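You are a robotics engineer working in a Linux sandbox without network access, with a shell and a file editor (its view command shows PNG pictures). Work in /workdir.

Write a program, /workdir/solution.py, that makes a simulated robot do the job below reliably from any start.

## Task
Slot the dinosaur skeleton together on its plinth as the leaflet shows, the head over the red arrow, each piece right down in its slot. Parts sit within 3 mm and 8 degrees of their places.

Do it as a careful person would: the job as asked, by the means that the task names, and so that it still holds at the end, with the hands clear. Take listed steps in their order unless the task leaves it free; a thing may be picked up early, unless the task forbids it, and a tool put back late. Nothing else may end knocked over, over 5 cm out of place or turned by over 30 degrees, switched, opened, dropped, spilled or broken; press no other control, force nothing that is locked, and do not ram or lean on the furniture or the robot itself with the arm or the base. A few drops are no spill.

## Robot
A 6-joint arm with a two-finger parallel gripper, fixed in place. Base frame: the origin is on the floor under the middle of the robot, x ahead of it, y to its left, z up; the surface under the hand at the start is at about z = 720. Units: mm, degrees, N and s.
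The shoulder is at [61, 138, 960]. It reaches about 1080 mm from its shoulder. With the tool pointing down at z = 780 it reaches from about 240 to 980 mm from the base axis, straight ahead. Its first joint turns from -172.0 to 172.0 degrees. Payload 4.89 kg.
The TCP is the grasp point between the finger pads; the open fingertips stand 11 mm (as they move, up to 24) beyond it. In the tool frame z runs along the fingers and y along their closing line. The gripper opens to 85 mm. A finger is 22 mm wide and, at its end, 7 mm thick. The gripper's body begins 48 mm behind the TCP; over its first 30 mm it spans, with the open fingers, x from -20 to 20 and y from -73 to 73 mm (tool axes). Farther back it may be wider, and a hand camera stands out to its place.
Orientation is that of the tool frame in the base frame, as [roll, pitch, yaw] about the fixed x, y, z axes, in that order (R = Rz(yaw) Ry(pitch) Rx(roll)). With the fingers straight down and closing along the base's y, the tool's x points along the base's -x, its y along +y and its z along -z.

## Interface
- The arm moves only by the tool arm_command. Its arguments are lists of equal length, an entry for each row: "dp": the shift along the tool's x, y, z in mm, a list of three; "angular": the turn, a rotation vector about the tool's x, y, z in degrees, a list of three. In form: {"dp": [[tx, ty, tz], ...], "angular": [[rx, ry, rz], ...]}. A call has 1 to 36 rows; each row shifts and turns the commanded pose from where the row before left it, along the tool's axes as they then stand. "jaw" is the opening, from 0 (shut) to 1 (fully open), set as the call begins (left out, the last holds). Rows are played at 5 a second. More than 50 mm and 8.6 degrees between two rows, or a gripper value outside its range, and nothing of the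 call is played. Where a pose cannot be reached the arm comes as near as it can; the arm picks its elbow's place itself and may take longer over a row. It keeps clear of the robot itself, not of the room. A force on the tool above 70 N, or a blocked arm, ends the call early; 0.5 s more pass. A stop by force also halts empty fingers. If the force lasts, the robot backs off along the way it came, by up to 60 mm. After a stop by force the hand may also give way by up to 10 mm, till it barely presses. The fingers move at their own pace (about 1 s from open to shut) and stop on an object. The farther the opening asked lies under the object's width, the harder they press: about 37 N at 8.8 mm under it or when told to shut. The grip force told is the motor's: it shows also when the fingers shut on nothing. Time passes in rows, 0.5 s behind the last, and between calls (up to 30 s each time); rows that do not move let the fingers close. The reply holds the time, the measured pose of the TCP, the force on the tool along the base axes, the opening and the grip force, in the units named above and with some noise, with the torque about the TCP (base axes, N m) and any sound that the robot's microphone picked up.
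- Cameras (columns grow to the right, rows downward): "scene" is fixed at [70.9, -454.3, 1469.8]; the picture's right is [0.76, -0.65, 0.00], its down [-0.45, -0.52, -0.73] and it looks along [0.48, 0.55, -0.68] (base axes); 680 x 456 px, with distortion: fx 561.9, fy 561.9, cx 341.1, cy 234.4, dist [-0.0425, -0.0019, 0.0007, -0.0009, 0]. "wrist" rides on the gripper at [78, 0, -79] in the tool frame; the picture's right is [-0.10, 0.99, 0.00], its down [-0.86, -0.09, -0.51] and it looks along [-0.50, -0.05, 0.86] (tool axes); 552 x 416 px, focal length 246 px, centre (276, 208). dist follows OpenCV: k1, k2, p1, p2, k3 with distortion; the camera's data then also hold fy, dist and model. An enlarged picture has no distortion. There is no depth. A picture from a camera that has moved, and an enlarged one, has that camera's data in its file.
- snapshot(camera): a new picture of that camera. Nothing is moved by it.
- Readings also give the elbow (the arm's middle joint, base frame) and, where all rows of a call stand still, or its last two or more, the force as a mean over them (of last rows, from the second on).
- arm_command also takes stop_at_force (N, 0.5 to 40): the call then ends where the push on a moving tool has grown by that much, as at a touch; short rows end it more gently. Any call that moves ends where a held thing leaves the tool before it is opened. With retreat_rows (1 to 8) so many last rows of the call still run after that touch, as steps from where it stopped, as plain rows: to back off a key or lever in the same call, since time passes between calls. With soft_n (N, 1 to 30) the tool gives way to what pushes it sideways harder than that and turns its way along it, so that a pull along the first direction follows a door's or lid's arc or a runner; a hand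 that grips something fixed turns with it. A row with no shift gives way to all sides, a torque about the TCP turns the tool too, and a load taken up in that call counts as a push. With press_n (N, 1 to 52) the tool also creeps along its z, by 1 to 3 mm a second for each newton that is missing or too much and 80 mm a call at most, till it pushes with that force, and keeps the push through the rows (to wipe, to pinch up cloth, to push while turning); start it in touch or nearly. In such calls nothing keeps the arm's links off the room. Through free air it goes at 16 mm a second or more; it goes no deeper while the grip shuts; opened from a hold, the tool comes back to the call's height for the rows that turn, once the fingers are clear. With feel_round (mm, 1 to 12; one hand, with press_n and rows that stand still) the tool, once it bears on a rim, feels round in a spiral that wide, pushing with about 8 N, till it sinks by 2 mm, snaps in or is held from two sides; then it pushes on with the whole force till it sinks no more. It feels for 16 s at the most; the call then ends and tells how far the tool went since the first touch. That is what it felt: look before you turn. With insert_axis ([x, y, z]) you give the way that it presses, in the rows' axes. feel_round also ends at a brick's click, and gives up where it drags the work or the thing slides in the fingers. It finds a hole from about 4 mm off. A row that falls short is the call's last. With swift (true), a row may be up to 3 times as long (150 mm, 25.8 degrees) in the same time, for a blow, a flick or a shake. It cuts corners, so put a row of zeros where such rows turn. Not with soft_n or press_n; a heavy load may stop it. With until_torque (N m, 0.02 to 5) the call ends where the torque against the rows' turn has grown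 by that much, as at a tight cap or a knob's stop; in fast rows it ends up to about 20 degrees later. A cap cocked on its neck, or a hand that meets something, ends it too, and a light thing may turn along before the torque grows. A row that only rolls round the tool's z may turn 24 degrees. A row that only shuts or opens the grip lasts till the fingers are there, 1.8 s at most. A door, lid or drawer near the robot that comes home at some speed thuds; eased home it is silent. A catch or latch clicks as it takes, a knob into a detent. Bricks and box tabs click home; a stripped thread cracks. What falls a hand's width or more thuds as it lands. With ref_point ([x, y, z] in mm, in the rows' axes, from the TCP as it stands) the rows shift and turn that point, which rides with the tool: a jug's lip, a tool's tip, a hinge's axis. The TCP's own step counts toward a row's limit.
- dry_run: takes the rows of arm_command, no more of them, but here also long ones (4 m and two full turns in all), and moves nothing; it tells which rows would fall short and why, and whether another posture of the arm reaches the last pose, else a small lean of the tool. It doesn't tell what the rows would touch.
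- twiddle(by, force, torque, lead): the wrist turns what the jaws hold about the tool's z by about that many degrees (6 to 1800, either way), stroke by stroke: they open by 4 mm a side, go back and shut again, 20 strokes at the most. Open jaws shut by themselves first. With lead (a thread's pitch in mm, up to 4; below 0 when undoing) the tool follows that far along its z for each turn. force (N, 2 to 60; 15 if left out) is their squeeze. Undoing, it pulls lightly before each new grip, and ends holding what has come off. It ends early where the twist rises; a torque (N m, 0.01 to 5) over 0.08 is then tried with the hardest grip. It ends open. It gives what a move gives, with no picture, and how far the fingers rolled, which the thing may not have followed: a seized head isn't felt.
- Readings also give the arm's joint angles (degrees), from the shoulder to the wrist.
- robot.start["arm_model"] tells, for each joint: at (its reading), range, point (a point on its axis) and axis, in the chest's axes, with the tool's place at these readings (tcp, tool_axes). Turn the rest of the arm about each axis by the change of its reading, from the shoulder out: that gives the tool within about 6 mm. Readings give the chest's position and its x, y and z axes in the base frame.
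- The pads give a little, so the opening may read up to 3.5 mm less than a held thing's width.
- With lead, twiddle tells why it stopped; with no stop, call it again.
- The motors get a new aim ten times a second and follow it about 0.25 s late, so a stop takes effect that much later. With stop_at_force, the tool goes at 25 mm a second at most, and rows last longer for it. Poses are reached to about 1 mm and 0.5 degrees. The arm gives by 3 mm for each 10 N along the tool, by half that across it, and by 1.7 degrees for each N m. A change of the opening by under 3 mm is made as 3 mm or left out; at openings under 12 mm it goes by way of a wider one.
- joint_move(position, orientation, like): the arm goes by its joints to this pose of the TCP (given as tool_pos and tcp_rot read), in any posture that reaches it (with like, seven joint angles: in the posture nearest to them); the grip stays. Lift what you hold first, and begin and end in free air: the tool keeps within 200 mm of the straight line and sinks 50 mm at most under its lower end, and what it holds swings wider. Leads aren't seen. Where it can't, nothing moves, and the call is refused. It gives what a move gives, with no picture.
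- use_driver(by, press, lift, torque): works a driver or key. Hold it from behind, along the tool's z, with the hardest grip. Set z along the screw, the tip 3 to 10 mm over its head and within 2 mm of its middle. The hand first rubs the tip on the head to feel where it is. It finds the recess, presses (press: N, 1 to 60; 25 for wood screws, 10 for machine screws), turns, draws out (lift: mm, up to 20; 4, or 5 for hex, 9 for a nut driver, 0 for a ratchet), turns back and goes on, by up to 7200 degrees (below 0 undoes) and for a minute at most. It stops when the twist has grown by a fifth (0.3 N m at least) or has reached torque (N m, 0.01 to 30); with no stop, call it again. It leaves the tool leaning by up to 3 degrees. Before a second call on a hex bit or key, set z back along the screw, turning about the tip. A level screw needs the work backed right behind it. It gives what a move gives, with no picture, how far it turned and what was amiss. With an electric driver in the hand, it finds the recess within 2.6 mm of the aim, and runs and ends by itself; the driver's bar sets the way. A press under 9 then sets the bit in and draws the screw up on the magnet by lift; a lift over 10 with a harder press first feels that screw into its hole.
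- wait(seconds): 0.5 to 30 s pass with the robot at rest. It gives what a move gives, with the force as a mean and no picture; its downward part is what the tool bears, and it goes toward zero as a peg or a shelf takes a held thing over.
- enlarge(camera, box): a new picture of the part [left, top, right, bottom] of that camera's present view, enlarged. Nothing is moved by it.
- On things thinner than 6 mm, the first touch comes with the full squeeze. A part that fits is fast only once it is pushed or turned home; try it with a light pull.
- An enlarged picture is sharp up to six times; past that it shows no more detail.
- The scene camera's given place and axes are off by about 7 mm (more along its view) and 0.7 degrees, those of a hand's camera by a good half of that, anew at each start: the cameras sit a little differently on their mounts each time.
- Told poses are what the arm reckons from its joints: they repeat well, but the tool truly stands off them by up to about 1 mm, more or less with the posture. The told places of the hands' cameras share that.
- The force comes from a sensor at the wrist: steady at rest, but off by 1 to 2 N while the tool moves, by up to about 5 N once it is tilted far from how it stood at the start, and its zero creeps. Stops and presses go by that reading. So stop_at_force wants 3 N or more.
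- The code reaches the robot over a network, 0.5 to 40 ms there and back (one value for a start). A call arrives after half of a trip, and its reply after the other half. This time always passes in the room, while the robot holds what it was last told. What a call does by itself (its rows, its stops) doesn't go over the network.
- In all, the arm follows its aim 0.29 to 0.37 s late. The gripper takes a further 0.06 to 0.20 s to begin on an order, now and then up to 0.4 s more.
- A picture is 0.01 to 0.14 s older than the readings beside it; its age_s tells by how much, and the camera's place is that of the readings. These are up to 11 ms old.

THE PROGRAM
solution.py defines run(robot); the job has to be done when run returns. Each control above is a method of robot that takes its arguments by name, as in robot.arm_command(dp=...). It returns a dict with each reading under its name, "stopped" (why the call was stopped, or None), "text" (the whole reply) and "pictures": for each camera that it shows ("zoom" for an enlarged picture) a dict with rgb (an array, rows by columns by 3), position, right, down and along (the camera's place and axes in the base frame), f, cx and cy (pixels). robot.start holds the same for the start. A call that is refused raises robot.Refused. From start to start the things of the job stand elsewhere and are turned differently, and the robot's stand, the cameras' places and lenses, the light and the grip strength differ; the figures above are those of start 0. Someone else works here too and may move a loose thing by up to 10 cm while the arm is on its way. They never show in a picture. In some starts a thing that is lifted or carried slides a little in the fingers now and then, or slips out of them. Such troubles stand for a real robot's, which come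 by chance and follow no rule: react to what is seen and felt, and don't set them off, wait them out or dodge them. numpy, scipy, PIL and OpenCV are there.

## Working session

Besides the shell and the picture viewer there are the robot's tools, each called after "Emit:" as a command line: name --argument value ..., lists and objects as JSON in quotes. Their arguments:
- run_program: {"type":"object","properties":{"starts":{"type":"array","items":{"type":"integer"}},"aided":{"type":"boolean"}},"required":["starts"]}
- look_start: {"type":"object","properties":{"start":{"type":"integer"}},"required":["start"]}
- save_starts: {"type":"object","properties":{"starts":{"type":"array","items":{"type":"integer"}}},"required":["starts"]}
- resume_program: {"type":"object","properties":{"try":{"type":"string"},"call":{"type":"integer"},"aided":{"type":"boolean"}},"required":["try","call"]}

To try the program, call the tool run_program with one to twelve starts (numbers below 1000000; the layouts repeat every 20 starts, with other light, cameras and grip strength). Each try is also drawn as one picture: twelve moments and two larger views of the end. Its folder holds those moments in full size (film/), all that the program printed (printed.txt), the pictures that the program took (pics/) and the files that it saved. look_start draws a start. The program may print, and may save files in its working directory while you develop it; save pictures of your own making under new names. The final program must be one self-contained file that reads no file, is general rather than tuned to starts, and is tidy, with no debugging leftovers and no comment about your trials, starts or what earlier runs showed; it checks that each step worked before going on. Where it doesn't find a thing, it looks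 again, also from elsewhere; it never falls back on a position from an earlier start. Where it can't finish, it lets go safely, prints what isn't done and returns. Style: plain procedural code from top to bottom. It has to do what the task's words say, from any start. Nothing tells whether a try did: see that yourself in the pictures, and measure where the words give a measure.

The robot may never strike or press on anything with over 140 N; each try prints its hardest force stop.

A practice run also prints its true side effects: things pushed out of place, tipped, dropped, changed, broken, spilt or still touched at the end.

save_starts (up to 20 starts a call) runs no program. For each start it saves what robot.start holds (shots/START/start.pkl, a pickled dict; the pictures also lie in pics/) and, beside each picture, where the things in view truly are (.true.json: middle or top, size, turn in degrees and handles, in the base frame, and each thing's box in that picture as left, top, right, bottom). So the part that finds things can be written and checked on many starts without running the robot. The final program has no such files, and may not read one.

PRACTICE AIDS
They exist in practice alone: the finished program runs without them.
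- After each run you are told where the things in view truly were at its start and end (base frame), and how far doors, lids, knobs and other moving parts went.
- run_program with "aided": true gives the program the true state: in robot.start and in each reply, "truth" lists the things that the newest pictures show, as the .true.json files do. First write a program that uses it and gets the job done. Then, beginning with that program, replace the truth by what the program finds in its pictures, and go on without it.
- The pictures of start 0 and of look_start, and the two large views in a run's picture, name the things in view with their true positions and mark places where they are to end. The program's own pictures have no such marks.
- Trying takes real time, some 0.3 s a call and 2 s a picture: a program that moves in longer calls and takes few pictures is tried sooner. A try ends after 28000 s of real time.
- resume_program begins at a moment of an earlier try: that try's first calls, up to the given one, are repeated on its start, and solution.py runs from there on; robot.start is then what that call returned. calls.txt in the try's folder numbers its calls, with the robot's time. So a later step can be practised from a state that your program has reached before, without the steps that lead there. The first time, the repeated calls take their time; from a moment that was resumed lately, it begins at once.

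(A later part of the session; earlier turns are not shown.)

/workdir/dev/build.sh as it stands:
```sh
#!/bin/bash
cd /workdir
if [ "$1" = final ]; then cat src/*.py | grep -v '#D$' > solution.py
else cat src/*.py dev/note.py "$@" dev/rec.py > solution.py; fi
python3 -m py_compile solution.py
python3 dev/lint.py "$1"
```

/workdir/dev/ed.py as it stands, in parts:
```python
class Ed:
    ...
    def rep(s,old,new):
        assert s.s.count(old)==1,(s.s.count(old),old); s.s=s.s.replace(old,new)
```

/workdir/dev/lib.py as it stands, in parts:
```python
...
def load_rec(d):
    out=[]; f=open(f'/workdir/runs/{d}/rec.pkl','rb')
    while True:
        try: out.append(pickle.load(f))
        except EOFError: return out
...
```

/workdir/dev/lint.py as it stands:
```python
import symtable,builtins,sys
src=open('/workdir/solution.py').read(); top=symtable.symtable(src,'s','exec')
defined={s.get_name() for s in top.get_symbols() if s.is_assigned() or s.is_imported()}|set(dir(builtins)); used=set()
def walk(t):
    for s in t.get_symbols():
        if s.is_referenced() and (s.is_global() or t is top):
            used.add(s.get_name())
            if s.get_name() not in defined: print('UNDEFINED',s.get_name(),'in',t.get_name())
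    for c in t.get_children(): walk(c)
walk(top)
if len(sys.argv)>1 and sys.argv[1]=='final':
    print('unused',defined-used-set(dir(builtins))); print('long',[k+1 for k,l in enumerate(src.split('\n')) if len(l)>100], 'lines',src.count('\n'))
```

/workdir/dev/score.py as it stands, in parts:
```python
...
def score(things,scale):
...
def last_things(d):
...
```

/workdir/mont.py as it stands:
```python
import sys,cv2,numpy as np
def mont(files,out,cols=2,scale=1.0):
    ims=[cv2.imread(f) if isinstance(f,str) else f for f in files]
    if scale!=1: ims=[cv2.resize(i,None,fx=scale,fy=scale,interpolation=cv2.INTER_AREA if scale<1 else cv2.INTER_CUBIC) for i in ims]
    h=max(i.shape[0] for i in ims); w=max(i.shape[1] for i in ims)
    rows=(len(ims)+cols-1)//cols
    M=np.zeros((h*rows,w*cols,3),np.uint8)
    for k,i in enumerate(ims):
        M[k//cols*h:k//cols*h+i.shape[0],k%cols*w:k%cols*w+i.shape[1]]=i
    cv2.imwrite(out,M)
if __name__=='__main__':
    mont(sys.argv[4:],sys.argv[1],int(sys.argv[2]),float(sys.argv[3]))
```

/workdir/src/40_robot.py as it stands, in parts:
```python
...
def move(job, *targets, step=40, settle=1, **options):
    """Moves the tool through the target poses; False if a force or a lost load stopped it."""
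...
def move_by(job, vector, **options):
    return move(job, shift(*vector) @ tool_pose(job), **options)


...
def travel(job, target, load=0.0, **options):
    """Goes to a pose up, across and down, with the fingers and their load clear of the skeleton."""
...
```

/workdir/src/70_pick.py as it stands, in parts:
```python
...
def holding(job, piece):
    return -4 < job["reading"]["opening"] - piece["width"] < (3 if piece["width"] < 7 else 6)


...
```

```bash
cd /workdir && ls dev tmp | head -100; cat dev/note.py dev/rec.py dev/lib.py dev/sv.py dev/replay.py dev/score.py dev/ed.py
```

```text
dev:
base0.py
bb.npy
bb0.py
bb1.npy
build.sh
cal0.npy
col.py
ed.py
halves.pkl
ik.py
lib.py
lint.py
mkmodels.py
note.py
outl.pkl
outl.py
outl2.py
ov.sh
plinth0.py
prof.py
rec.py
replay.py
score.py
state.py
survey0.py
sv.py
t1.py
t10.py
t2.py
t3.py
t4.py
t5.py
t6.py
t7.py
t8.py
t9.py
tr.py
vis0.py
x0.py
x1.py
x2.py

tmp:
_all.py
a.png
b.png
c.png
col.pkl
layouts.pkl
leaf.png
m.png
ov
src_021
src_025
src_028
src_029
state.pkl
sv_024_start13_32.pkl
sv_025_start5_32.pkl
sv_025_start8_32.pkl
sv_027_start0_32.pkl
sv_027_start3_32.pkl
sv_028_start10_32.pkl
sv_028_start11_32.pkl
sv_028_start12_32.pkl
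sv_028_start1_32.pkl
sv_028_start2_32.pkl
sv_028_start4_32.pkl
sv_028_start7_32.pkl
sv_028_start9_32.pkl
sv_029_start14_101.pkl
sv_029_start14_177.pkl
sv_029_start14_40.pkl
sv_029_start15_101.pkl
sv_029_start15_170.pkl
sv_029_start15_40.pkl
sv_029_start1_101.pkl
sv_029_start1_152.pkl
sv_029_start1_40.pkl
sv_029_start4_101.pkl
sv_029_start4_143.pkl
sv_029_start4_40.pkl
sv_029_start7_101.pkl
sv_029_start7_148.pkl
sv_029_start7_40.pkl
sv_029_start9_105.pkl
sv_029_start9_157.pkl
sv_029_start9_40.pkl

# ---- dev notes
import os as _os
_NOTE={'n':0,'dir':None,'quiet':False}
draw=globals().get("draw")
def _fmt(v):
    if isinstance(v,(float,np.floating)): return f'{v:.2f}'
    if isinstance(v,(list,tuple,np.ndarray)): return '['+' '.join(_fmt(x) for x in v)+']'
    return str(v)
def note(*a,bodies=None,views=None,job=None,truth=None):
    n=getattr(globals().get('JOB',{}).get('robot'),'n',0)
    if a[0] is not None:
        line=f'{n} '+' '.join(_fmt(v) for v in a)
        if _NOTE['dir']:
            if not _NOTE['quiet']: print(line)
        else: open('notes.txt','a').write(line+'\n')
    if views and _NOTE['dir']:
        for k,v in enumerate(views): cv2.imwrite(f"{_NOTE['dir']}/{n:03d}_{a[0] or 'joint'}_{k}.png",draw(job,v,bodies))

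# ---- dev recorder
import pickle as _pk, time as _tm, traceback as _tb
np.set_printoptions(precision=2,suppress=True,linewidth=200)
def six(T): return np.r_[T[:3,3],turn_of(T)]
def _pack(r):
    r=dict(r); r['pictures']={k:dict(p,rgb=cv2.imencode('.png',p['rgb'],[cv2.IMWRITE_PNG_COMPRESSION,1])[1]) for k,p in r.get('pictures',{}).items()}; return r
class _Rec:
    def __init__(s,robot):
        s._r=robot; s.start=robot.start; s.Refused=robot.Refused; s.f=open('rec.pkl','wb'); _pk.dump(('start',{},_pack(robot.start)),s.f); s.n=0
    def __getattr__(s,name):
        def call(**kw):
            r=getattr(s._r,name)(**kw); s.n+=1; _pk.dump((name,kw,_pack(r)),s.f); s.f.flush(); return r
        return call
_run=run
def run(robot):
    t=_tm.process_time()
    try: _run(_Rec(robot))
    except Exception: print(_tb.format_exc())
    print('cpu',round(_tm.process_time()-t))
import glob,sys,pickle,json,time
sys.path.insert(0,'/workdir')
from mont import mont
_src=''.join(open(f).read() for f in sorted(glob.glob('/workdir/src/*.py')))
open('/workdir/tmp/_all.py','w').write(_src)
exec(compile(_src,'/workdir/tmp/_all.py','exec'))
np.set_printoptions(precision=2,suppress=True,linewidth=200)
NAMES={'hind leg piece':'hind leg','foreleg piece':'foreleg','neck frill':'frill','horn piece':'horns','dinosaur plinth':'plinth'}
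def draw(job,view,bodies,up=1,gamma=0.7):
    im=(255*(view['rgb'][:,:,::-1]/255.)**gamma).astype(np.uint8).copy()
    if up!=1: im=cv2.resize(im,None,fx=up,fy=up,interpolation=cv2.INTER_CUBIC)
    for b in bodies:
        px=visible_edges(job,b,view)[1]; off=match_edges(job,b,view,2)['offsets']
        for p,o in zip(px,off):
            cv2.circle(im,tuple((((p+.5)*up-.5)*16).astype(int).tolist()),12,(0,255,0) if abs(o)<1 else (255,0,255),-1,cv2.LINE_AA,4)
    return im
def six(T): return np.r_[T[:3,3],turn_of(T)]
def upright_at(p,yaw): return shift(*p)@turn(yaw*Z)@turn(90*X)
def load_rec(d):
    out=[]; f=open(f'/workdir/runs/{d}/rec.pkl','rb')
    while True:
        try: out.append(pickle.load(f))
        except EOFError: return out
def unpack(r):
    r=dict(r); r['pictures']={k:dict(p,rgb=cv2.imdecode(p['rgb'],1)) for k,p in r.get('pictures',{}).items()}; return r
class EndOfRec(Exception): pass
class Replay:
    Refused=KeyError
    def __init__(s,d,upto=None):
        s.rec=load_rec(d); s.start=unpack(s.rec[0][2]); s.n=0; s.upto=upto or len(s.rec)-1
    def __getattr__(s,name):
        def call(**kw):
            s.n+=1
            if s.n>s.upto: raise EndOfRec
            if s.rec[s.n][0]!=name: print('DIVERGED at',s.n,name,s.rec[s.n][0]); raise EndOfRec
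            return unpack(s.rec[s.n][2])
        return call
def truth_bodies(things,scale):
    out=[]
    for o in things:
        k=NAMES.get(o['name'],o['name'])
        if k not in KIT: continue
        if k=='plinth': T=shift(*o['centre'])@turn(o['yaw']*Z)
        else:
            mid=(KIT[k]['low']+KIT[k]['high'])/2*scale
            T=upright_at(o['centre'],o['yaw']+(0 if k=='backbone' else -90))@shift(-mid[0],-mid[1],0)
        out.append({'kind':k,'pose':T})
    return out
# cache the job at the end of a survey: sv.py RUN [CALL]
exec(open('/workdir/dev/replay.py').read())
def cached(d,call=32):
    p=f'/workdir/tmp/sv_{d}_{call}.pkl'
    if not os.path.exists(p):
        job=replay(d,call,True); rec=job['robot'].rec
        things={}
        for n,kw,rep in rec[max(call-22,0):call+1]:
            t=rep.get('truth') or []
            for o in (t['things'] if isinstance(t,dict) else t): things[(o['name'],*np.round(np.array(o['centre'])/6))]=o
        th=[]
        for o in things.values():
            if not any(q['name']==o['name'] and np.linalg.norm(np.subtract(q['centre'],o['centre']))<6 for q in th): th.append(o)
        st={k:job[k] for k in job if k not in('robot','survey')}
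        st['views']=[{k:v[k] for k in v if k not in('distances','hsv')} for v in job['survey']['views']]; st['things']=th
        for b in st['skeleton']: b.pop('views',None)
        pickle.dump(st,open(p,'wb'))
    return pickle.load(open(p,'rb'))
exec(open('/workdir/dev/lib.py').read())
exec(open('/workdir/dev/note.py').read())
import os,shutil
for _f in os.environ.get("X","").split(): exec(open("/workdir/dev/"+_f+".py").read())
def replay(d,upto=None,quiet=False):
    shutil.rmtree('/workdir/tmp/ov',ignore_errors=True); os.makedirs('/workdir/tmp/ov'); _NOTE.update(dir='/workdir/tmp/ov',quiet=quiet)
    try: run(Replay(d,upto))
    except EndOfRec: pass
    return JOB
if __name__=='__main__' and len(sys.argv)>1 and sys.argv[0].endswith('replay.py'):
    replay(sys.argv[1],int(sys.argv[2]) if len(sys.argv)>2 else None,len(sys.argv)>3)
exec(open('/workdir/dev/lib.py').read())
import re,os
def score(things,scale):
    p=[o for o in things if 'plinth' in o['name']][0]
    job={'scale':scale,'skeleton':[{'kind':'plinth','pose':shift(*p['centre'])@turn(p['yaw']*Z)}]}
    out=[];worst=0
    for kind,along in STEPS:
        b={'kind':kind,'along':along}; b['pose']=seat_of(job,b); job['skeleton'].append(b)
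        c=apply(b['pose'],np.r_[(KIT[kind]['low']+KIT[kind]['high'])/2*scale,0])
        cand=[o for o in things if NAMES.get(o['name'],o['name'])==kind]
        if not cand: out.append(kind[:2]+'?'); continue
        o=min(cand,key=lambda o:np.linalg.norm(o['centre']-c)); e=(o['centre']-c)@job['skeleton'][0]['pose'][:3,:3]
        a=max(abs(wrapped(2*(o['yaw']-p['yaw']))/2),o.get('tilt',0)); worst=max(worst,np.linalg.norm(e))
        if np.linalg.norm(e)>1.8 or a>3: out.append(f"{kind[:2]}{along:.0f}[{e[0]:.1f} {e[1]:.1f} {e[2]:.1f}]{a:.0f}")
    return 'worst %.1f '%worst+' '.join(out[:6])
def last_things(d):
    sets=[]
    for n,kw,rep in load_rec(d)[-25:]:
        t=rep.get('truth')
        if t: sets.append(t['things'] if isinstance(t,dict) else t)
    things=[]
    for name in {o['name'] for s in sets for o in s}:
        things+=max([[o for o in s if o['name']==name] for s in sets[::-1]],key=len)
    return things
if sys.argv[0].endswith('score.py'):
  for pat in sys.argv[1:]:
    for d in sorted(glob.glob(f'/workdir/runs/{pat}*')):
        d=os.path.basename(d); N=open(f'/workdir/runs/{d}/notes.txt').read()
        scale=float(re.search(r'scale (\S+)',N)[1])/(1000 if 'permille' in N else 1)
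        rock=[]
        for part in re.split(r'\d+ inspect ',N)[1:]:
            r=[abs(float(m)) for m in re.findall(r'push \[.*?\] \[.*?\] (\S+)',part)]
            if r and part[:2] in('ta','fr','ho'): rock.append('%.0f'%max(r))
        try: sc=score(last_things(d),scale)
        except Exception as e: sc='no truth'
        print(d,sc,'| rock',' '.join(rock),'| lifts',N.count(' lift '),'enters',N.count(' enter '),'regrips',N.count(' regrip '),'reseats',N.count(' reseat '),'inspects',N.count(' inspect '))
class Ed:
    def __init__(s,name):
        import glob; s.p=glob.glob(f'/workdir/src/{name}*')[0]; s.s=open(s.p).read()
    def __enter__(s): return s
    def __exit__(s,t,*a):
        if t is None: open(s.p,'w').write(s.s)
    def sub(s,start,end,new):
        a=s.s.index(start); b=s.s.index(end,a) if end else len(s.s); s.s=s.s[:a]+new+s.s[b:]
    def rep(s,old,new):
        assert s.s.count(old)==1,(s.s.count(old),old); s.s=s.s.replace(old,new)
```

```bash
cd /workdir && cat > /tmp/e.py <<'EOF'
import sys; sys.path.insert(0,'/workdir/dev')
from ed import Ed
with Ed('90') as e:
    e.rep('''    job = {"robot": robot, "reading": robot.start, "skeleton": [], "loose": []}
''','''    job = {"robot": robot, "reading": robot.start, "skeleton": [], "loose": [],
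           "random": np.random.default_rng(0)}
''')
with Ed('70') as e:
    e.rep('''    if move_by(job, lift * Z, step=8) and holding(job, piece):
        move(job, *route, settle=2)
''','''    move_by(job, lift * Z, step=8)
    if holding(job, piece) and not move(job, *route, settle=2) and holding(job, piece):
        travel(job, end, load=110, settle=2)
''')
EOF
python3 /tmp/e.py && dev/build.sh && cp -r src tmp/src_030
```

```text
(no output)
```

Emit:
run_program --starts '[1,7,9,11]' --aided true

```text
start 1: the program ran to its end; ended at 830 s after 620 calls; force stops 0; side effects: none; picture: runs/030_start1/film.png
truly, at the start (base frame, mm): hind leg piece middle [544.0, 144.0, 787.0], turned -86.0 degrees; foreleg piece middle [575.0, -251.0, 787.0], turned 94.0 degrees; backbone middle [717.0, 18.0, 763.0], turned 101.0 degrees; small rib middle [537.0, 241.0, 767.0], turned 94.0 degrees; medium rib middle [580.0, -316.0, 773.0], turned 94.0 degrees; large rib middle [539.0, 209.0, 778.0], turned -86.0 degrees; large rib middle [585.0, -380.0, 778.0], turned 94.0 degrees; medium rib middle [534.0, 325.0, 770.0], turned 95.0 degrees; small rib middle [572.0, -218.0, 767.0], turned 94.0 degrees; tail bone middle [542.0, 177.0, 754.0], turned 94.0 degrees; tail bone middle [535.0, 274.0, 754.0], turned 94.0 degrees; tail bone middle [582.0, -348.0, 754.0], turned 94.0 degrees; neck frill middle [714.0, -313.0, 768.0], turned 94.0 degrees; horn piece middle [576.0, -283.0, 760.0], turned 94.0 degrees
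truly, at the end (base frame, mm): hind leg piece middle [601.0, 42.0, 790.0], turned -86.0 degrees; foreleg piece middle [612.0, -111.0, 790.0], turned 94.0 degrees; backbone middle [606.0, -30.0, 832.0], turned -86.0 degrees; small rib middle [610.0, -87.0, 840.0], turned 95.0 degrees; medium rib middle [609.0, -66.0, 839.0], turned 95.0 degrees; large rib middle [607.0, -45.0, 836.0], turned -85.0 degrees; large rib middle [606.0, -24.0, 836.0], turned 94.0 degrees; medium rib middle [604.0, -2.0, 840.0], turned 93.0 degrees; small rib middle [602.0, 18.0, 842.0], turned 95.0 degrees; tail bone middle [594.0, 118.0, 826.0], turned 94.0 degrees; tail bone middle [596.0, 94.0, 834.0], turned 94.0 degrees; tail bone middle [598.0, 69.0, 841.0], turned 94.0 degrees; neck frill middle [615.0, -143.0, 857.0], turned 94.0 degrees; horn piece middle [617.0, -170.0, 850.0], turned 94.0 degrees; dinosaur plinth middle [606.0, -34.0, 741.0], turned -86.0 degrees; black work board middle [601.0, -34.0, 735.0], turned -86.0 degrees
cpu 121

start 7: the program ran to its end; ended at 1193 s after 878 calls; force stops 0; side effects: none; picture: runs/030_start7/film.png
truly, at the start (base frame, mm): hind leg piece middle [626.0, 109.0, 791.0], turned 86.0 degrees; foreleg piece middle [589.0, -369.0, 791.0], turned 86.0 degrees; backbone middle [778.0, -116.0, 769.0], turned -94.0 degrees; small rib middle [629.0, 142.0, 771.0], turned 86.0 degrees; medium rib middle [583.0, -437.0, 777.0], turned 86.0 degrees; large rib middle [621.0, 41.0, 782.0], turned 86.0 degrees; large rib middle [578.0, -504.0, 782.0], turned 86.0 degrees; medium rib middle [634.0, 210.0, 777.0], turned 86.0 degrees; small rib middle [591.0, -335.0, 771.0], turned 86.0 degrees; tail bone middle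 [624.0, 75.0, 756.0], turned 86.0 degrees; tail bone middle [632.0, 176.0, 756.0], turned 86.0 degrees; tail bone middle [581.0, -470.0, 756.0], turned 86.0 degrees; neck frill middle [721.0, -455.0, 772.0], turned 86.0 degrees; horn piece middle [585.0, -403.0, 763.0], turned 86.0 degrees; dinosaur plinth middle [656.0, -151.0, 743.0], turned -94.0 degrees; black work board middle [651.0, -151.0, 737.0], turned -94.0 degrees
truly, at the end (base frame, mm): hind leg piece middle [663.0, -71.0, 794.0], turned 85.0 degrees; foreleg piece middle [649.0, -230.0, 794.0], turned 85.0 degrees; backbone middle [656.0, -146.0, 838.0], turned -95.0 degrees; small rib middle [661.0, -97.0, 848.0], turned 85.0 degrees; medium rib middle [659.0, -118.0, 846.0], turned 83.0 degrees; large rib middle [655.0, -162.0, 842.0], turned 85.0 degrees; large rib middle [657.0, -139.0, 842.0], turned 85.0 degrees; medium rib middle [653.0, -184.0, 845.0], turned 85.0 degrees; small rib middle [651.0, -205.0, 847.0], turned 85.0 degrees; tail bone middle [665.0, -44.0, 847.0], turned 84.0 degrees; tail bone middle [670.0, 8.0, 832.0], turned 84.0 degrees; tail bone middle [667.0, -18.0, 840.0], turned 85.0 degrees; neck frill middle [646.0, -264.0, 864.0], turned 85.0 degrees; horn piece middle [644.0, -291.0, 857.0], turned 86.0 degrees; dinosaur plinth middle [656.0, -149.0, 743.0], turned -95.0 degrees; black work board middle [651.0, -150.0, 737.0], turned -94.0 degrees
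cpu 225

start 9: the program ran to its end; ended at 940 s after 697 calls; force stops 0; side effects: none; picture: runs/030_start9/film.png
truly, at the start (base frame, mm): hind leg piece middle [580.0, 208.0, 777.0], turned 96.0 degrees; foreleg piece middle [632.0, -262.0, 777.0], turned 96.0 degrees; backbone middle [769.0, 14.0, 753.0], turned 104.0 degrees; small rib middle [576.0, 242.0, 757.0], turned 96.0 degrees; medium rib middle [640.0, -329.0, 763.0], turned 96.0 degrees; large rib middle [587.0, 142.0, 769.0], turned 96.0 degrees; large rib middle [647.0, -395.0, 769.0], turned 96.0 degrees; medium rib middle [569.0, 308.0, 763.0], turned 96.0 degrees; small rib middle [629.0, -229.0, 757.0], turned 96.0 degrees; tail bone middle [584.0, 175.0, 743.0], turned 96.0 degrees; tail bone middle [573.0, 275.0, 743.0], turned 96.0 degrees; tail bone middle [643.0, -362.0, 743.0], turned 96.0 degrees; neck frill middle [777.0, -321.0, 758.0], turned 96.0 degrees; horn piece middle [634.0, -295.0, 750.0], turned 96.0 degrees; dinosaur plinth middle [657.0, -38.0, 730.0], turned -84.0 degrees; black work board middle [652.0, -39.0, 724.0], turned -84.0 degrees
truly, at the end (base frame, mm): hind leg piece middle [648.0, 40.0, 780.0], turned 97.0 degrees; foreleg piece middle [666.0, -116.0, 780.0], turned 96.0 degrees; backbone middle [657.0, -33.0, 824.0], turned -84.0 degrees; small rib middle [663.0, -91.0, 832.0], turned 96.0 degrees; medium rib middle [661.0, -70.0, 831.0], turned 96.0 degrees; large rib middle [656.0, -26.0, 828.0], turned 96.0 degrees; large rib middle [659.0, -49.0, 828.0], turned 97.0 degrees; medium rib middle [654.0, -5.0, 832.0], turned 96.0 degrees; small rib middle [651.0, 16.0, 834.0], turned 96.0 degrees; tail bone middle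 [645.0, 67.0, 833.0], turned 96.0 degrees; tail bone middle [640.0, 118.0, 818.0], turned 97.0 degrees; tail bone middle [643.0, 93.0, 826.0], turned 96.0 degrees; neck frill middle [670.0, -149.0, 849.0], turned 97.0 degrees; horn piece middle [673.0, -176.0, 842.0], turned 96.0 degrees; dinosaur plinth middle [657.0, -39.0, 730.0], turned -84.0 degrees; black work board middle [652.0, -39.0, 724.0], turned -84.0 degrees
cpu 131

start 11: the program ran to its end; ended at 590 s after 375 calls; force stops 0; side effects: none; picture: runs/030_start11/film.png
truly, at the start (base frame, mm): hind leg piece middle [551.0, 291.0, 791.0], turned 90.0 degrees; foreleg piece middle [554.0, -165.0, 791.0], turned 90.0 degrees; backbone middle [715.0, 80.0, 768.0], turned 82.0 degrees; small rib middle [551.0, 323.0, 772.0], turned 90.0 degrees; medium rib middle [555.0, -229.0, 778.0], turned 90.0 degrees; large rib middle [551.0, 226.0, 783.0], turned 90.0 degrees; large rib middle [555.0, -293.0, 783.0], turned 90.0 degrees; medium rib middle [550.0, 387.0, 778.0], turned 90.0 degrees; small rib middle [554.0, -133.0, 772.0], turned 90.0 degrees; tail bone middle [551.0, 258.0, 758.0], turned 90.0 degrees; tail bone middle [551.0, 355.0, 758.0], turned 90.0 degrees; tail bone middle [555.0, -261.0, 758.0], turned -90.0 degrees; neck frill middle [687.0, -236.0, 773.0], turned 90.0 degrees; horn piece middle [553.0, -197.0, 765.0], turned 90.0 degrees; dinosaur plinth middle [600.0, 47.0, 745.0], turned -90.0 degrees; black work board middle [595.0, 47.0, 740.0], turned -90.0 degrees
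truly, at the end (base frame, mm): hind leg piece middle [623.0, 165.0, 794.0], turned 98.0 degrees; foreleg piece middle [646.0, 16.0, 795.0], turned 98.0 degrees; backbone middle [635.0, 97.0, 836.0], turned -81.0 degrees; small rib middle [551.0, 323.0, 772.0], turned 90.0 degrees; medium rib middle [503.0, 75.0, 762.0], turned 89.0 degrees; large rib middle [634.0, 102.0, 840.0], turned 99.0 degrees; large rib middle [638.0, 82.0, 840.0], turned 94.0 degrees; medium rib middle [550.0, 387.0, 778.0], turned 90.0 degrees; small rib middle [554.0, -133.0, 772.0], turned 90.0 degrees; tail bone middle [551.0, 258.0, 758.0], turned 90.0 degrees; tail bone middle [551.0, 355.0, 758.0], turned 90.0 degrees; tail bone middle [555.0, -261.0, 758.0], turned -90.0 degrees; neck frill middle [687.0, -236.0, 773.0], turned 90.0 degrees; horn piece middle [553.0, -194.0, 765.0], turned 90.0 degrees; dinosaur plinth middle [634.0, 88.0, 745.0], turned -82.0 degrees; black work board middle [595.0, 47.0, 740.0], turned -90.0 degrees
Not slotted in: medium rib, medium rib, small rib, small rib, tail bone, tail bone, tail bone, frill, horns
cpu 207
```

```bash
cd /workdir && python3 dev/score.py 030; grep -v -E ' push | joint |    bb ' runs/030_start11/notes.txt | cut -c1-190 | tail -90
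```

```text
030_start1 worst 1.7  | rock 1 0 12 0 0 | lifts 14 enters 14 regrips 5 reseats 5 inspects 14
030_start11 worst 237.1 fo77[-2.6 1.9 1.5]4 hi-77[-2.2 -0.2 0.5]3 ba0[-4.2 2.2 0.7]1 la-10[-3.8 1.9 0.4]2 la11[-4.0 3.1 0.7]4 me-32[25.9 -131.5 -81.2]123 | rock  | lifts 7 enters 7 regrips 2 reseats 2 inspects 19
030_start7 worst 2.5 fo77[2.1 0.1 0.1]1 ba0[1.8 -0.3 0.3]0 la11[2.0 0.1 0.2]2 me32[2.4 0.1 -0.1]1 sm-53[2.2 0.4 -0.1]1 fr110[2.5 0.1 0.5]0 | rock 2 13 13 0 20 | lifts 15 enters 14 regrips 13 reseats 11 inspects 18
030_start9 worst 2.6 la-10[-2.6 0.4 0.0]3 me-32[-1.8 0.6 0.2]2 ho137[-1.1 1.6 0.2]1 | rock 1 13 14 0 14 | lifts 15 enters 14 regrips 7 reseats 7 inspects 15
40 scale 981.49 permille True [599.73 46.61 745.55 0.06 -0.09 -89.62]
44 inspect foreleg 0.83 0.92 [-47.60 -211.85 3.30 89.89 0.09 -0.00]
44 plan 0.00 False 5.97 22 lean 0.00 0.17 yaw 0.44 0.38 [-0.25 -75.56 149.78]
45 route [46.00 110.96] [30.00 30.00 30.00 30.00]
47 seen 0.89 1.00
49 grip 5.50 40.70 [0.40 0.60 -0.40] [0.04 0.52 -0.49 -0.00 -0.10 -0.06]
51 lift 5.50 [-0.94 -75.21 149.87] 
53 plinth [0.98 0.56] [0.24 -0.20 0.11 -0.01]
57   enter [0.33 5.98 -0.12] [0.41 4.00 0.20] 0.03 
67 CHECK foreleg [0.12 -0.43 -0.20] [-0.19 -0.19 -0.13] [0.89 0.83]
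71 inspect hind leg 0.78 0.90 [-47.34 243.79 2.79 89.99 0.10 -0.06]
71 plan 0.00 False 5.97 22 lean 0.00 0.20 yaw 0.41 0.38 [-0.47 75.40 149.82]
72 route [49.00 201.32] [30.00 30.00 30.00 30.00]
74 seen 0.92 0.32
76 grip 5.50 40.30 [-0.40 0.80 -0.40] [0.43 -0.01 0.39 -0.10 0.50 -0.19]
78 lift 5.50 [-0.63 75.69 150.17] 
80 plinth [0.97 0.94] [-0.41 0.13 0.03 0.05]
84   enter [-0.00 13.40 -0.32] [-0.00 4.90 1.20] 0.02 
87 plinth [0.97 0.94] [0.22 0.13 0.03 -0.01]
91   enter [0.02 9.85 0.21] [-2.00 5.20 0.99] 0.02 
104 CHECK hind leg [-0.12 0.03 -0.01] [-0.32 -0.16 0.00] [0.94 0.92]
108 inspect backbone 0.81 0.84 [116.47 36.32 28.26 73.54 62.91 62.75]
108 plan 0.81 False 5.97 22 lean 0.00 0.24 yaw 81.61 -89.41 [0.07 -14.26 168.96]
109 route [1622.00 3723.72 1184.00] [120.00 120.00]
111 seen 0.93 2.34
113 grip 5.50 40.50 [-0.30 0.20 -0.20] [-0.46 -0.20 0.07 -0.10 0.00 -0.19]
116 lift 5.50 [-0.83 -13.91 169.57] 
118 plinth [0.95 0.94] [0.23 0.22 0.47 -0.04]
122   enter [0.69 14.42 -0.68] [2.90 4.50 -0.08] -0.10 
135 plinth [0.92 0.91] [-0.29 -0.13 -0.44 -0.00]
137 BACK [2.06 0.08 -0.18] [2.06 0.55 -0.35]
137   leg [-0.04 -0.00 2.29] [-0.34 -0.23 0.00] [0.67 0.91]
140   regrip 5.50 [-0.20 0.50 0.00]
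140   entered [0.97 -2.92 0.08] [-0.20 0.50 0.00] 
141   reseat [0.77 -1.22 -0.62] [-1.30 -1.20 10.90] 
146 plinth [0.94 0.91] [-0.19 0.29 -0.18 -0.00]
148 BACK [0.81 1.73 0.02] [0.82 0.02 -0.17]
148   leg [0.21 -0.22 1.09] [0.04 -0.14 0.00] [0.85 0.95]
151   regrip 5.50 [0.30 0.20 -0.30]
151   entered [-0.16 -0.42 2.20] [0.30 0.20 -0.30] 
152   reseat [0.14 -0.62 0.20] [-3.40 -2.30 13.10] 
157 plinth [0.96 0.94] [-0.06 -0.09 0.03 -0.00]
159 BACK [0.46 0.19 0.20] [0.46 0.41 -0.00]
163 inspect large rib 0.80 0.92 [-47.54 179.57 3.47 89.99 0.02 0.08]
163 plan 0.00 False 5.97 22 lean 0.00 0.12 yaw 0.45 0.39 [0.31 9.85 200.75]
164 route [673.48 1691.40] [30.00 30.00 30.00 144.00]
166 seen 0.84 0.40
168 grip 5.50 39.90 [0.00 0.40 -0.50] [0.25 0.28 -0.37 -0.00 0.20 0.05]
170 lift 5.50 [0.03 9.79 200.67] 
172 plinth [0.96 0.93] [0.09 -0.07 -0.06 0.00]
176   enter [0.62 15.05 0.27] [-0.60 4.40 -0.60] 0.00 
189 CHECK large rib [-0.05 0.05 -0.36] [-0.20 -0.12 -0.09] [0.93 0.96]
193 inspect large rib 0.80 0.89 [-47.54 -340.15 3.76 89.94 0.00 0.07]
193 plan 0.00 False 5.97 22 lean 0.00 0.16 yaw 0.43 0.38 [0.37 -10.69 200.21]
194 route [331.48 544.60] [30.00 30.00 30.00 144.00]
196 seen 0.88 0.55
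198 grip 5.50 39.80 [0.70 0.30 -0.60] [0.12 0.67 0.51 -0.10 -0.30 0.03]
200 lift 5.50 [-0.71 -11.01 199.77] 
202 plinth [0.95 0.93] [0.02 0.03 -0.02 -0.00]
206   enter [-0.20 14.66 0.86] [0.17 4.00 -0.10] 0.01 
219 CHECK large rib [0.13 -0.04 -0.25] [0.42 -0.24 0.44] [0.91 0.74]
223 inspect medium rib 0.75 0.90 [-47.54 -275.93 3.32 90.05 0.08 -0.07]
223 plan 0.00 False 5.97 22 lean 0.00 0.38 yaw 0.39 0.43 [1.01 30.98 199.07]
224 route [306.92 7844.84] [30.00 30.00 30.00 138.00]
226 seen 0.82 0.68
228 grip 5.50 40.00 [-0.50 0.60 -0.70] [-0.07 -0.36 -0.04 0.10 0.30 -0.11]
229 lift 0.00 [-47.68 -276.10 119.67] stopped in row 5: the held thing left the tool; the commande
233 inspect medium rib 0.75 0.26 [-54.49 -265.67 1.23 91.95 4.43 3.84]
255 stock 9 [me62 sm81 sm76 fr81 ho59 ta83 ta79 ta63]
261 inspect medium rib 0.80 0.89 [-47.95 -278.11 11.60 -0.22 163.64 74.62]
261 plan 3.11 False 5.97 22 lean 49.30 29.53 yaw 11.82 0.43 [-11.05 30.95 195.93]
262 route [300.92 3091.52] [30.00 30.00 30.00 138.00]
264 seen 0.88 0.53
266 grip 5.50 40.10 [1.50 1.60 -0.20] [0.42 0.39 0.54 0.17 -0.01 -0.23]
268 lift 5.50 [-167.10 -188.10 97.47] 
270 plinth [0.83 0.86] [-0.16 -0.01 -0.08 -0.01]
275   enter [0.37 15.97 0.22] [-6.08 4.95 5.26] 0.01 
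288 CHECK medium rib [-0.07 1.45 -0.36] [2.11 1.15 0.79] [0.23 0.25]
292 inspect medium rib 0.80 0.30 [5.93 40.78 79.72 93.64 -2.38 -7.31]
314 stock 9 [me63 sm82 sm76 fr81 ho81 ta85 ta80 ta68]
320 inspect medium rib 0.73 0.92 [-64.36 27.38 47.48 48.57 -93.28 92.06]
326 inspect medium rib 0.73 0.93 [-64.27 27.40 46.99 48.58 -93.25 92.06]
332 inspect medium rib 0.73 0.92 [-64.26 27.36 46.99 48.56 -93.24 92.06]
338 inspect medium rib 0.73 0.91 [-64.24 27.36 46.78 48.51 -93.31 92.09]
344 inspect medium rib 0.73 0.83 [-64.22 27.20 46.61 48.46 -93.41 92.07]
350 inspect medium rib 0.73 0.93 [-64.48 27.30 47.32 48.63 -93.17 91.97]
356 inspect medium rib 0.73 0.92 [-64.35 27.52 46.84 48.50 -93.29 92.09]
362 inspect medium rib 0.73 0.94 [-64.44 27.42 47.32 48.58 -93.22 92.00]
368 inspect medium rib 0.73 0.91 [-64.35 27.42 46.95 48.56 -93.28 92.06]
374 inspect medium rib 0.73 0.87 [-64.14 27.52 47.00 48.68 -93.22 92.02]
```

```bash
cd /workdir && sed -n '/^261 inspect/,/^292/p' runs/030_start11/notes.txt | cut -c1-170; python3 - <<'EOF'
exec(open('/workdir/dev/lib.py').read())
rec=load_rec('030_start11')
for n in range(264,290):
    name,kw,r=rec[n]
    t=r.get('truth') or []
    t=t['things'] if isinstance(t,dict) else t
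    p=[np.round(o['centre'],0) for o in t if 'plinth' in o['name']]
    print(n,name,len(kw.get('dp',[])),r.get('tool_pos'),r.get('tcp_rot'),r.get('force'),(r.get('stopped')or'')[:200],p)
print([l for l in rec[268][2]['text'].split('\n') if 'truth' not in l][:20] if len(rec[268][2]['text'])<1500 else rec[268][2]['text'][:900])
print(rec[262][2]['text'][:600])
EOF
```

```text
261 inspect medium rib 0.80 0.89 [-47.95 -278.11 11.60 -0.22 163.64 74.62]
261 plan 3.11 False 5.97 22 lean 49.30 29.53 yaw 11.82 0.43 [-11.05 30.95 195.93]
262 route [300.92 3091.52] [30.00 30.00 30.00 138.00]
264 seen 0.88 0.53
266 grip 5.50 40.10 [1.50 1.60 -0.20] [0.42 0.39 0.54 0.17 -0.01 -0.23]
268 lift 5.50 [-167.10 -188.10 97.47] 
270 plinth [0.83 0.86] [-0.16 -0.01 -0.08 -0.01]
272 joint medium rib [0.84 0.95] [0.82 0.16 -0.76 0.10 0.02 -0.07]
272 joint backbone [0.00 0.00] [0.00 0.00 0.00 0.00 0.00 0.00]
275   enter [0.37 15.97 0.22] [-6.08 4.95 5.26] 0.01 
275   push [0.37 15.97 0.22] [-6.08 4.95 5.26] 0.01 
276   push [0.10 14.01 1.41] [-3.39 6.37 4.88] 0.01 
277   push [-0.98 11.60 1.87] [-4.79 6.56 4.77] 0.01 
278   push [-2.26 8.89 2.29] [-4.19 6.16 4.87] 0.01 
279   push [-1.37 2.98 1.81] [-1.02 0.99 1.89] 0.01 
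280   push [-2.06 1.07 2.70] [-0.92 0.79 1.69] 0.01 
281   push [-2.06 -0.03 3.00] [-1.12 1.29 1.59] 0.01 
282   push [-1.94 -1.83 3.00] [-0.72 0.79 1.29] 0.01 
288 CHECK medium rib [-0.07 1.45 -0.36] [2.11 1.15 0.79] [0.23 0.25]
292 inspect medium rib 0.80 0.30 [5.93 40.78 79.72 93.64 -2.38 -7.31]
264 enlarge 0 None None None  [array([600.,  47., 745.])]
265 arm_command 7 [541.0, -175.8, 811.2] [-134.6, 22.2, -158.6] [1.7, 1.4, 0.3]  [array([600.,  47., 745.])]
266 arm_command 2 [541.0, -175.8, 811.2] [-134.6, 22.2, -158.6] [1.5, 1.6, -0.2]  [array([600.,  47., 745.])]
267 arm_command 4 [540.9, -175.7, 830.4] [-134.6, 22.2, -158.6] [1.7, 1.5, -0.7]  [array([600.,  47., 745.])]
268 arm_command 33 [433.9, -142.6, 833.5] [-140.5, 23.9, -161.3] [1.6, 2.0, -0.4]  [array([600.,  47., 745.])]
269 enlarge 0 None None None  [array([600.,  47., 745.])]
270 enlarge 0 None None None  [array([600.,  47., 745.])]
271 enlarge 0 None None None  [array([600.,  47., 745.])]
272 enlarge 0 None None None  [array([600.,  47., 745.])]
273 arm_command 36 [531.7, -3.7, 888.7] [-165.1, 27.6, -172.4] [-1.5, -1.7, 0.6]  [array([608.,  62., 745.])]
274 arm_command 22 [588.1, 77.3, 920.6] [-179.9, 29.3, -179.5] [-0.9, -1.5, -0.3]  [array([633.,  88., 745.])]
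275 arm_command 13 [589.4, 78.0, 906.0] [179.8, 29.6, -179.7] [-4.4, -3.3, 4.6]  [array([634.,  88., 745.])]
276 arm_command 2 [589.0, 76.8, 904.0] [179.8, 29.8, -179.7] [-1.7, -2.9, 6.0]  [array([634.,  88., 745.])]
277 arm_command 2 [587.9, 76.4, 901.6] [179.9, 29.8, -179.7] [-3.1, -2.8, 6.2]  [array([634.,  88., 745.])]
278 arm_command 2 [586.6, 75.9, 898.9] [179.8, 29.8, -179.7] [-2.5, -2.9, 5.8]  [array([634.,  88., 745.])]
279 arm_command 2 [587.5, 76.2, 893.0] [179.5, 29.7, -179.7] [0.6, 0.1, 0.6]  [array([634.,  88., 745.])]
280 arm_command 2 [586.8, 75.3, 891.1] [179.5, 29.7, -179.7] [0.7, 0.3, 0.4]  [array([634.,  88., 745.])]
281 arm_command 2 [586.8, 75.0, 890.0] [179.5, 29.7, -179.7] [0.5, 0.4, 0.9]  [array([634.,  88., 745.])]
282 arm_command 2 [586.9, 75.0, 888.2] [179.5, 29.7, -179.7] [0.9, 0.7, 0.4]  [array([634.,  88., 745.])]
283 arm_command 2 [586.9, 75.0, 888.3] [179.5, 29.7, -179.7] [0.5, 0.4, 0.4]  [array([634.,  88., 745.])]
284 arm_command 2 [586.9, 75.0, 888.3] [179.5, 29.7, -179.7] [1.1, 0.9, 0.7]  [array([634.,  88., 745.])]
285 arm_command 6 [586.4, 75.0, 933.5] [179.5, 29.7, -179.7] [0.1, 0.6, -0.1]  [array([634.,  88., 745.])]
286 arm_command 8 [599.2, 136.8, 933.1] [180.0, -0.2, -179.7] [0.2, 0.0, -0.5]  [array([634.,  88., 745.])]
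287 enlarge 0 None None None  [array([634.,  88., 745.])]
288 enlarge 0 None None None  [array([634.,  88., 745.])]
289 arm_command 6 [567.8, 162.9, 933.0] [-179.9, 0.0, -179.7] [0.1, 0.0, -0.6]  [array([634.,  88., 745.])]
['time_s: 439.6', 'tool_pos: [433.9, -142.6, 833.5]', 'tcp_rot: [-140.5, 23.9, -161.3]', 'force: [1.6, 2.0, -0.4]', 'wrist_torque: [-0.19, 0.15, -0.24]', 'opening: 5.5', 'gripper_force: 39.5', 'joint angles: [-36.6, 33.1, 0.0, 159.8, 237.7, 96.0, -49.2]', 'elbow: [249.7, -133.1, 1315.9]', "out of reach, approached as far as the arm can: row 7 (row 7: the arm would meet the robot's body; short by 17.0 mm and 3.0 degrees)", "joints allow a turn about the tool's z of: [220.0, -120.0]", 'chest position: [-0.1, 0.1, 959.8]', 'chest axes: [[1.0, 0.0, -0.0001], [0.0, 1.0, 0.0], [0.0001, 0.0, 1.0]]']
every row is in reach
```

View /workdir/runs/030_start11/film.png

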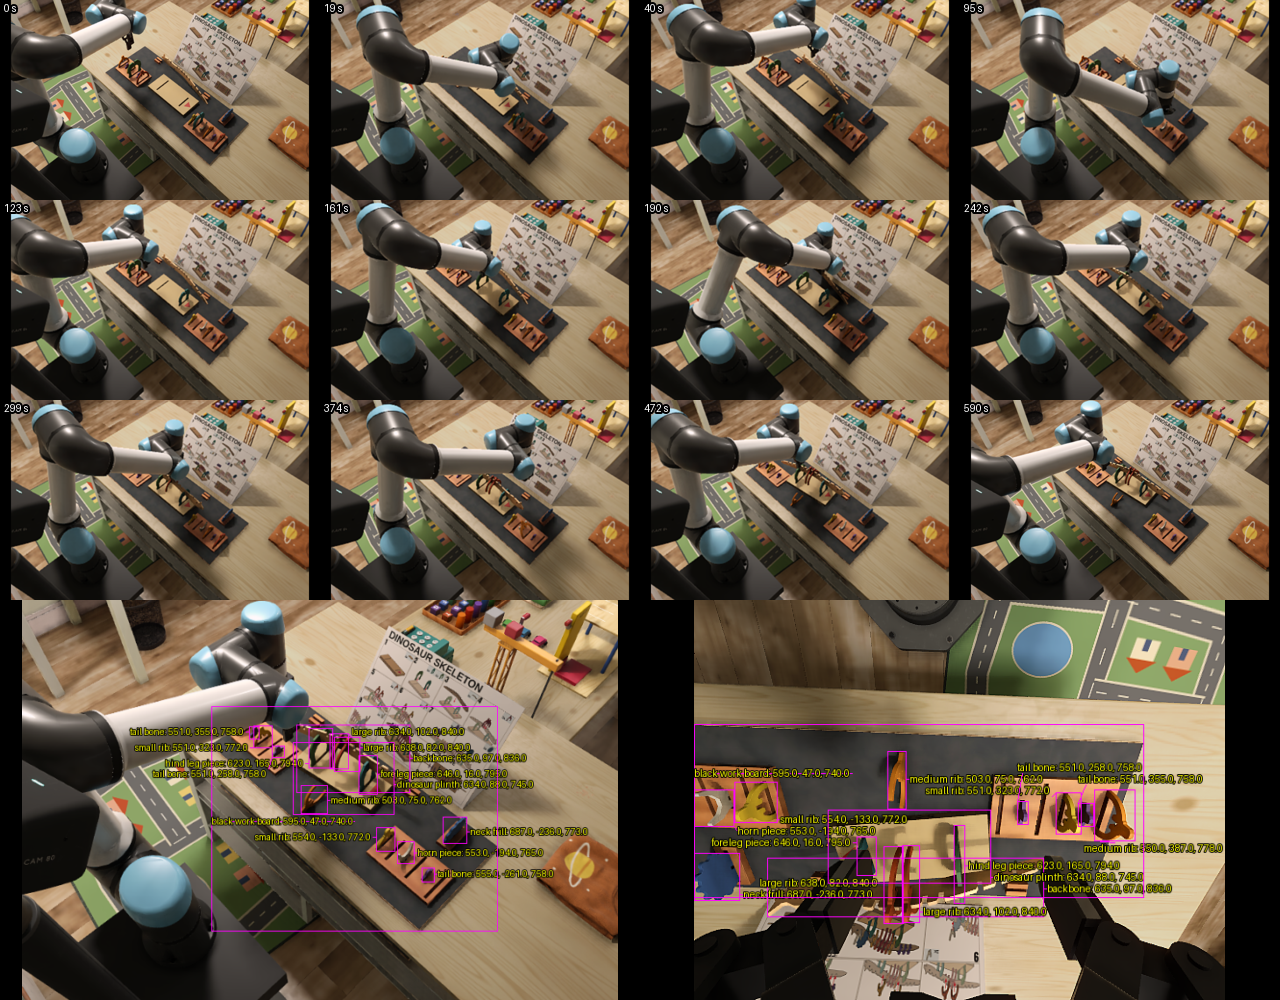

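```bash
cd /workdir && grep -E ' BACK | CHECK | lift | stock ' runs/030_start7/notes.txt | cut -c1-130; python3 - <<'EOF'
exec(open('/workdir/dev/score.py').read())
for o in last_things('030_start7')[:20]:
    if o['name'] in('dinosaur plinth','foreleg piece','hind leg piece','backbone'): print({k:v for k,v in o.items() if k!='box'})
EOF
```

```text
40 stock 14 [fo81 hi76 ba77 la80 la76 me76 me71 sm76 sm72 fr81 ho75 ta81 ta79 ta69]
51 lift 6.10 [0.34 -79.11 154.51] 
68 CHECK foreleg [-0.03 -0.21 0.25] [-0.20 -0.04 -0.12] [0.93 0.95]
79 lift 6.10 [-0.12 78.98 154.41] 
97 CHECK hind leg [-0.09 0.03 0.31] [0.58 0.08 -0.06] [0.95 0.95]
108 lift 6.10 [-0.13 -16.04 173.81] 
129 BACK [1.32 12.93 0.43] [1.59 3.68 0.03]
142 BACK [-0.70 8.78 0.65] [-0.66 5.23 0.05]
152 BACK [-2.50 1.65 0.60] [-2.49 2.44 -0.01]
163 BACK [-0.09 0.93 0.50] [-0.09 0.44 -0.03]
175 lift 6.10 [2.29 10.65 208.81] 
195 CHECK large rib [0.07 -0.27 -0.08] [-0.30 0.14 0.13] [0.94 0.91]
206 lift 6.10 [1.75 -10.87 206.31] 
226 CHECK large rib [0.03 -0.09 -0.19] [0.32 0.05 -0.07] [0.92 0.89]
236 lift 0.00 [-49.46 -290.91 122.01] stopped in row 5: the held thing left the tool; the commande
262 stock 9 [me70 sm74 sm72 fr83 ho80 ta80 ta78 ta73]
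275 lift 6.10 [-9.51 32.05 202.31] 
295 CHECK medium rib [-0.01 0.10 -0.16] [-0.28 0.02 0.25] [0.91 0.89]
306 lift 6.10 [1.01 -32.30 206.11] 
326 CHECK medium rib [0.09 -0.38 -0.06] [0.24 -0.05 -0.04] [0.93 0.86]
337 lift 6.10 [2.47 54.81 202.01] 
358 CHECK small rib [0.05 0.14 0.05] [-0.01 -0.15 -0.32] [0.93 0.91]
369 lift 6.10 [1.08 -53.97 201.41] 
389 CHECK small rib [0.07 -0.41 -0.18] [0.21 -0.03 -0.34] [0.91 0.92]
400 lift 6.10 [1.52 106.61 189.21] 
427 BACK [1.91 0.48 0.07] [1.91 0.30 0.16]
438 BACK [0.14 0.28 0.10] [0.14 0.27 0.08]
441 CHECK tail bone [-0.05 -0.67 0.11] [0.09 -0.35 1.23] [0.90 0.93]
452 lift 6.10 [1.82 132.22 181.21] 
504 BACK [-1.17 16.17 1.09] [-0.38 0.43 0.07]
517 BACK [-1.57 0.42 -0.01] [-1.57 0.41 -0.09]
528 BACK [-1.32 0.40 0.13] [-1.32 0.08 0.01]
531 CHECK tail bone [0.05 -0.64 0.14] [0.34 0.04 0.43] [0.84 0.89]
542 lift 6.10 [0.72 160.22 173.61] 
601 BACK [0.53 13.60 0.44] [1.07 0.59 0.03]
614 BACK [-2.08 0.40 -0.34] [-2.08 -0.03 0.26]
625 BACK [0.18 0.23 0.26] [0.18 0.42 0.14]
628 CHECK tail bone [0.03 -0.02 -0.02] [-0.57 -0.47 1.00] [0.86 0.87]
639 lift 6.10 [0.26 -113.54 204.91] 
665 BACK [-0.53 0.30 0.17] [-0.53 0.91 0.29]
668 CHECK frill [0.17 -0.80 -0.05] [-0.37 0.16 0.08] [0.91 0.83]
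694 stock 1 [ho79]
709 lift 6.10 [15.12 -139.21 191.01] 
776 BACK [-3.42 2.49 0.27] [-2.76 16.78 -1.61]
789 BACK [0.70 -0.13 0.49] [0.70 0.17 -0.18]
792 CHECK horns [-0.23 4.04 -0.05] [-1.32 0.65 -0.71] [0.83 0.86]
839 BACK [-1.85 0.34 0.19] [-0.73 19.10 -1.63]
852 BACK [3.14 0.20 0.21] [3.14 0.68 0.07]
863 BACK [2.03 0.00 0.33] [2.04 0.29 -0.17]
874 BACK [1.54 -0.06 0.50] [1.54 0.42 -0.13]
877 CHECK horns [-0.18 0.21 -0.12] [-1.83 1.34 -0.84] [0.82 0.84]
{'name': 'foreleg piece', 'centre': [649.0, -230.0, 794.0], 'size': [6.0, 80.0, 109.0], 'yaw': 85.0, 'tilt': 1, 'foot_top_z': [739.0, 849.0]}
{'name': 'backbone', 'centre': [656.0, -146.0, 838.0], 'size': [418.0, 6.0, 67.0], 'yaw': -95.0, 'tilt': 0, 'foot_top_z': [805.0, 871.0]}
{'name': 'hind leg piece', 'centre': [663.0, -71.0, 794.0], 'size': [6.0, 97.0, 109.0], 'yaw': 85.0, 'tilt': 1, 'foot_top_z': [739.0, 848.0]}
{'name': 'dinosaur plinth', 'centre': [656.0, -149.0, 743.0], 'size': [268.0, 124.0, 20.0], 'yaw': -95.0, 'tilt': 0, 'foot_top_z': [733.0, 753.0]}
```

```bash
cd /workdir && grep -E ' BACK | reseat | leg \[' runs/030_start7/notes.txt | cut -c1-100 | tail -32;  sed -n '/^108 lift/,/^129 BACK/p' runs/030_start7/notes.txt | cut -c1-120; sed -n '/^668 CHECK/,/^709 lift/p' runs/030_start7/notes.txt | cut -c1-150
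```

```text
427   leg [0.14 -0.27 1.93] [0.35 -0.09 0.00] [0.96 0.93]
431   reseat [0.39 -0.97 -0.51] [-1.80 -1.00 11.40] 
438 BACK [0.14 0.28 0.10] [0.14 0.27 0.08]
504 BACK [-1.17 16.17 1.09] [-0.38 0.43 0.07]
504   leg [0.14 -0.25 -0.06] [1.20 -0.07 -0.00] [0.96 0.92]
510   reseat [0.63 -0.02 0.89] [-0.10 0.60 11.30] 
517 BACK [-1.57 0.42 -0.01] [-1.57 0.41 -0.09]
517   leg [0.22 -0.26 -1.59] [0.27 0.06 0.00] [0.96 0.88]
521   reseat [0.52 -0.76 0.97] [-1.00 2.50 12.90] 
528 BACK [-1.32 0.40 0.13] [-1.32 0.08 0.01]
601 BACK [0.53 13.60 0.44] [1.07 0.59 0.03]
601   leg [0.17 -0.28 -2.04] [0.81 3.52 -0.00] [0.95 0.91]
607   reseat [0.76 0.12 0.57] [-4.30 0.90 15.70] 
614 BACK [-2.08 0.40 -0.34] [-2.08 -0.03 0.26]
614   leg [0.28 -0.28 -2.06] [-0.08 0.09 0.00] [0.92 0.86]
618   reseat [0.75 0.76 -0.76] [-2.00 4.20 11.10] 
625 BACK [0.18 0.23 0.26] [0.18 0.42 0.14]
665 BACK [-0.53 0.30 0.17] [-0.53 0.91 0.29]
776 BACK [-3.42 2.49 0.27] [-2.76 16.78 -1.61]
776   leg [0.16 -0.26 -2.87] [-1.18 -0.70 -0.00] [0.92 0.93]
782   reseat [-0.16 0.52 0.01] [-0.40 4.60 13.90] 
789 BACK [0.70 -0.13 0.49] [0.70 0.17 -0.18]
839 BACK [-1.85 0.34 0.19] [-0.73 19.10 -1.63]
839   leg [0.28 -0.22 -1.51] [-1.43 -0.37 -0.00] [0.85 0.92]
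845   reseat [-0.45 -1.32 -0.46] [-0.10 3.00 8.60] 
852 BACK [3.14 0.20 0.21] [3.14 0.68 0.07]
852   leg [0.28 -0.30 2.81] [0.03 0.23 0.00] [0.85 0.95]
856   reseat [-0.31 -1.50 -0.32] [-3.30 -2.00 13.50] 
863 BACK [2.03 0.00 0.33] [2.04 0.29 -0.17]
863   leg [0.31 -0.27 2.33] [-0.21 -0.36 0.00] [0.87 0.91]
867   reseat [-0.01 -1.85 -0.46] [-1.70 -2.00 11.20] 
874 BACK [1.54 -0.06 0.50] [1.54 0.42 -0.13]
108 lift 6.10 [-0.13 -16.04 173.81] 
110 plinth [0.97 0.98] [0.17 0.00 0.27 0.00]
112 joint backbone [0.83 0.71] [-1.91 -1.41 0.49 -0.09 -0.19 -0.18]
112 joint foreleg [0.94 0.94] [-0.01 -0.03 0.04 0.11 -0.06 0.01]
112 joint hind leg [0.77 0.93] [0.02 -0.19 0.07 -0.01 -0.04 -0.04]
114   enter [0.07 13.19 -0.26] [0.79 2.40 1.04] -0.10 
114   push [0.07 13.19 -0.26] [0.79 2.40 1.04] -0.10 
115   push [0.13 12.74 0.19] [-1.68 6.30 0.33] -0.10 
116   push [-0.34 12.61 -0.07] [-1.59 10.81 2.62] -0.10 
117   push [-0.31 9.62 0.50] [-0.43 9.30 -0.38] -0.10 
118   push [-0.25 9.18 0.27] [-1.39 14.61 2.60] -0.10 
119   push [-0.34 9.08 0.36] [-0.38 19.40 0.20] -0.10 
120   push [-0.39 9.01 0.40] [-0.59 23.50 1.21] -0.10 
121   push [-0.37 7.83 0.10] [-0.56 25.70 1.61] -0.10 
127 plinth [0.93 0.97] [0.20 0.11 -0.17 -0.00]
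129     bb [1.32 12.93 0.43] [1.59 3.68 0.03] [0.90 0.64]
129 BACK [1.32 12.93 0.43] [1.59 3.68 0.03]
668 CHECK frill [0.17 -0.80 -0.05] [-0.37 0.16 0.08] [0.91 0.83]
672 inspect horns 0.80 0.43 [-206.98 -34.49 5.68 64.68 64.63 72.41]
694 stock 1 [ho79]
698 inspect horns 0.79 0.30 [-207.47 -27.97 0.91 65.47 65.67 71.22]
702 inspect horns 0.80 0.78 [-50.89 -257.70 2.22 89.96 0.68 -1.04]
702 plan 0.00 False 5.97 22 lean 0.00 0.65 yaw -4.93 -4.79 [14.48 -140.45 191.76]
703 route [264.32 265.32 336.76] [30.00 30.00 30.00 132.00]
705 seen 0.91 1.30
707 grip 6.10 32.80 [0.40 0.30 0.70] [-0.39 0.24 0.16 -0.20 -0.30 0.07]
709 lift 6.10 [15.12 -139.21 191.01] 
```

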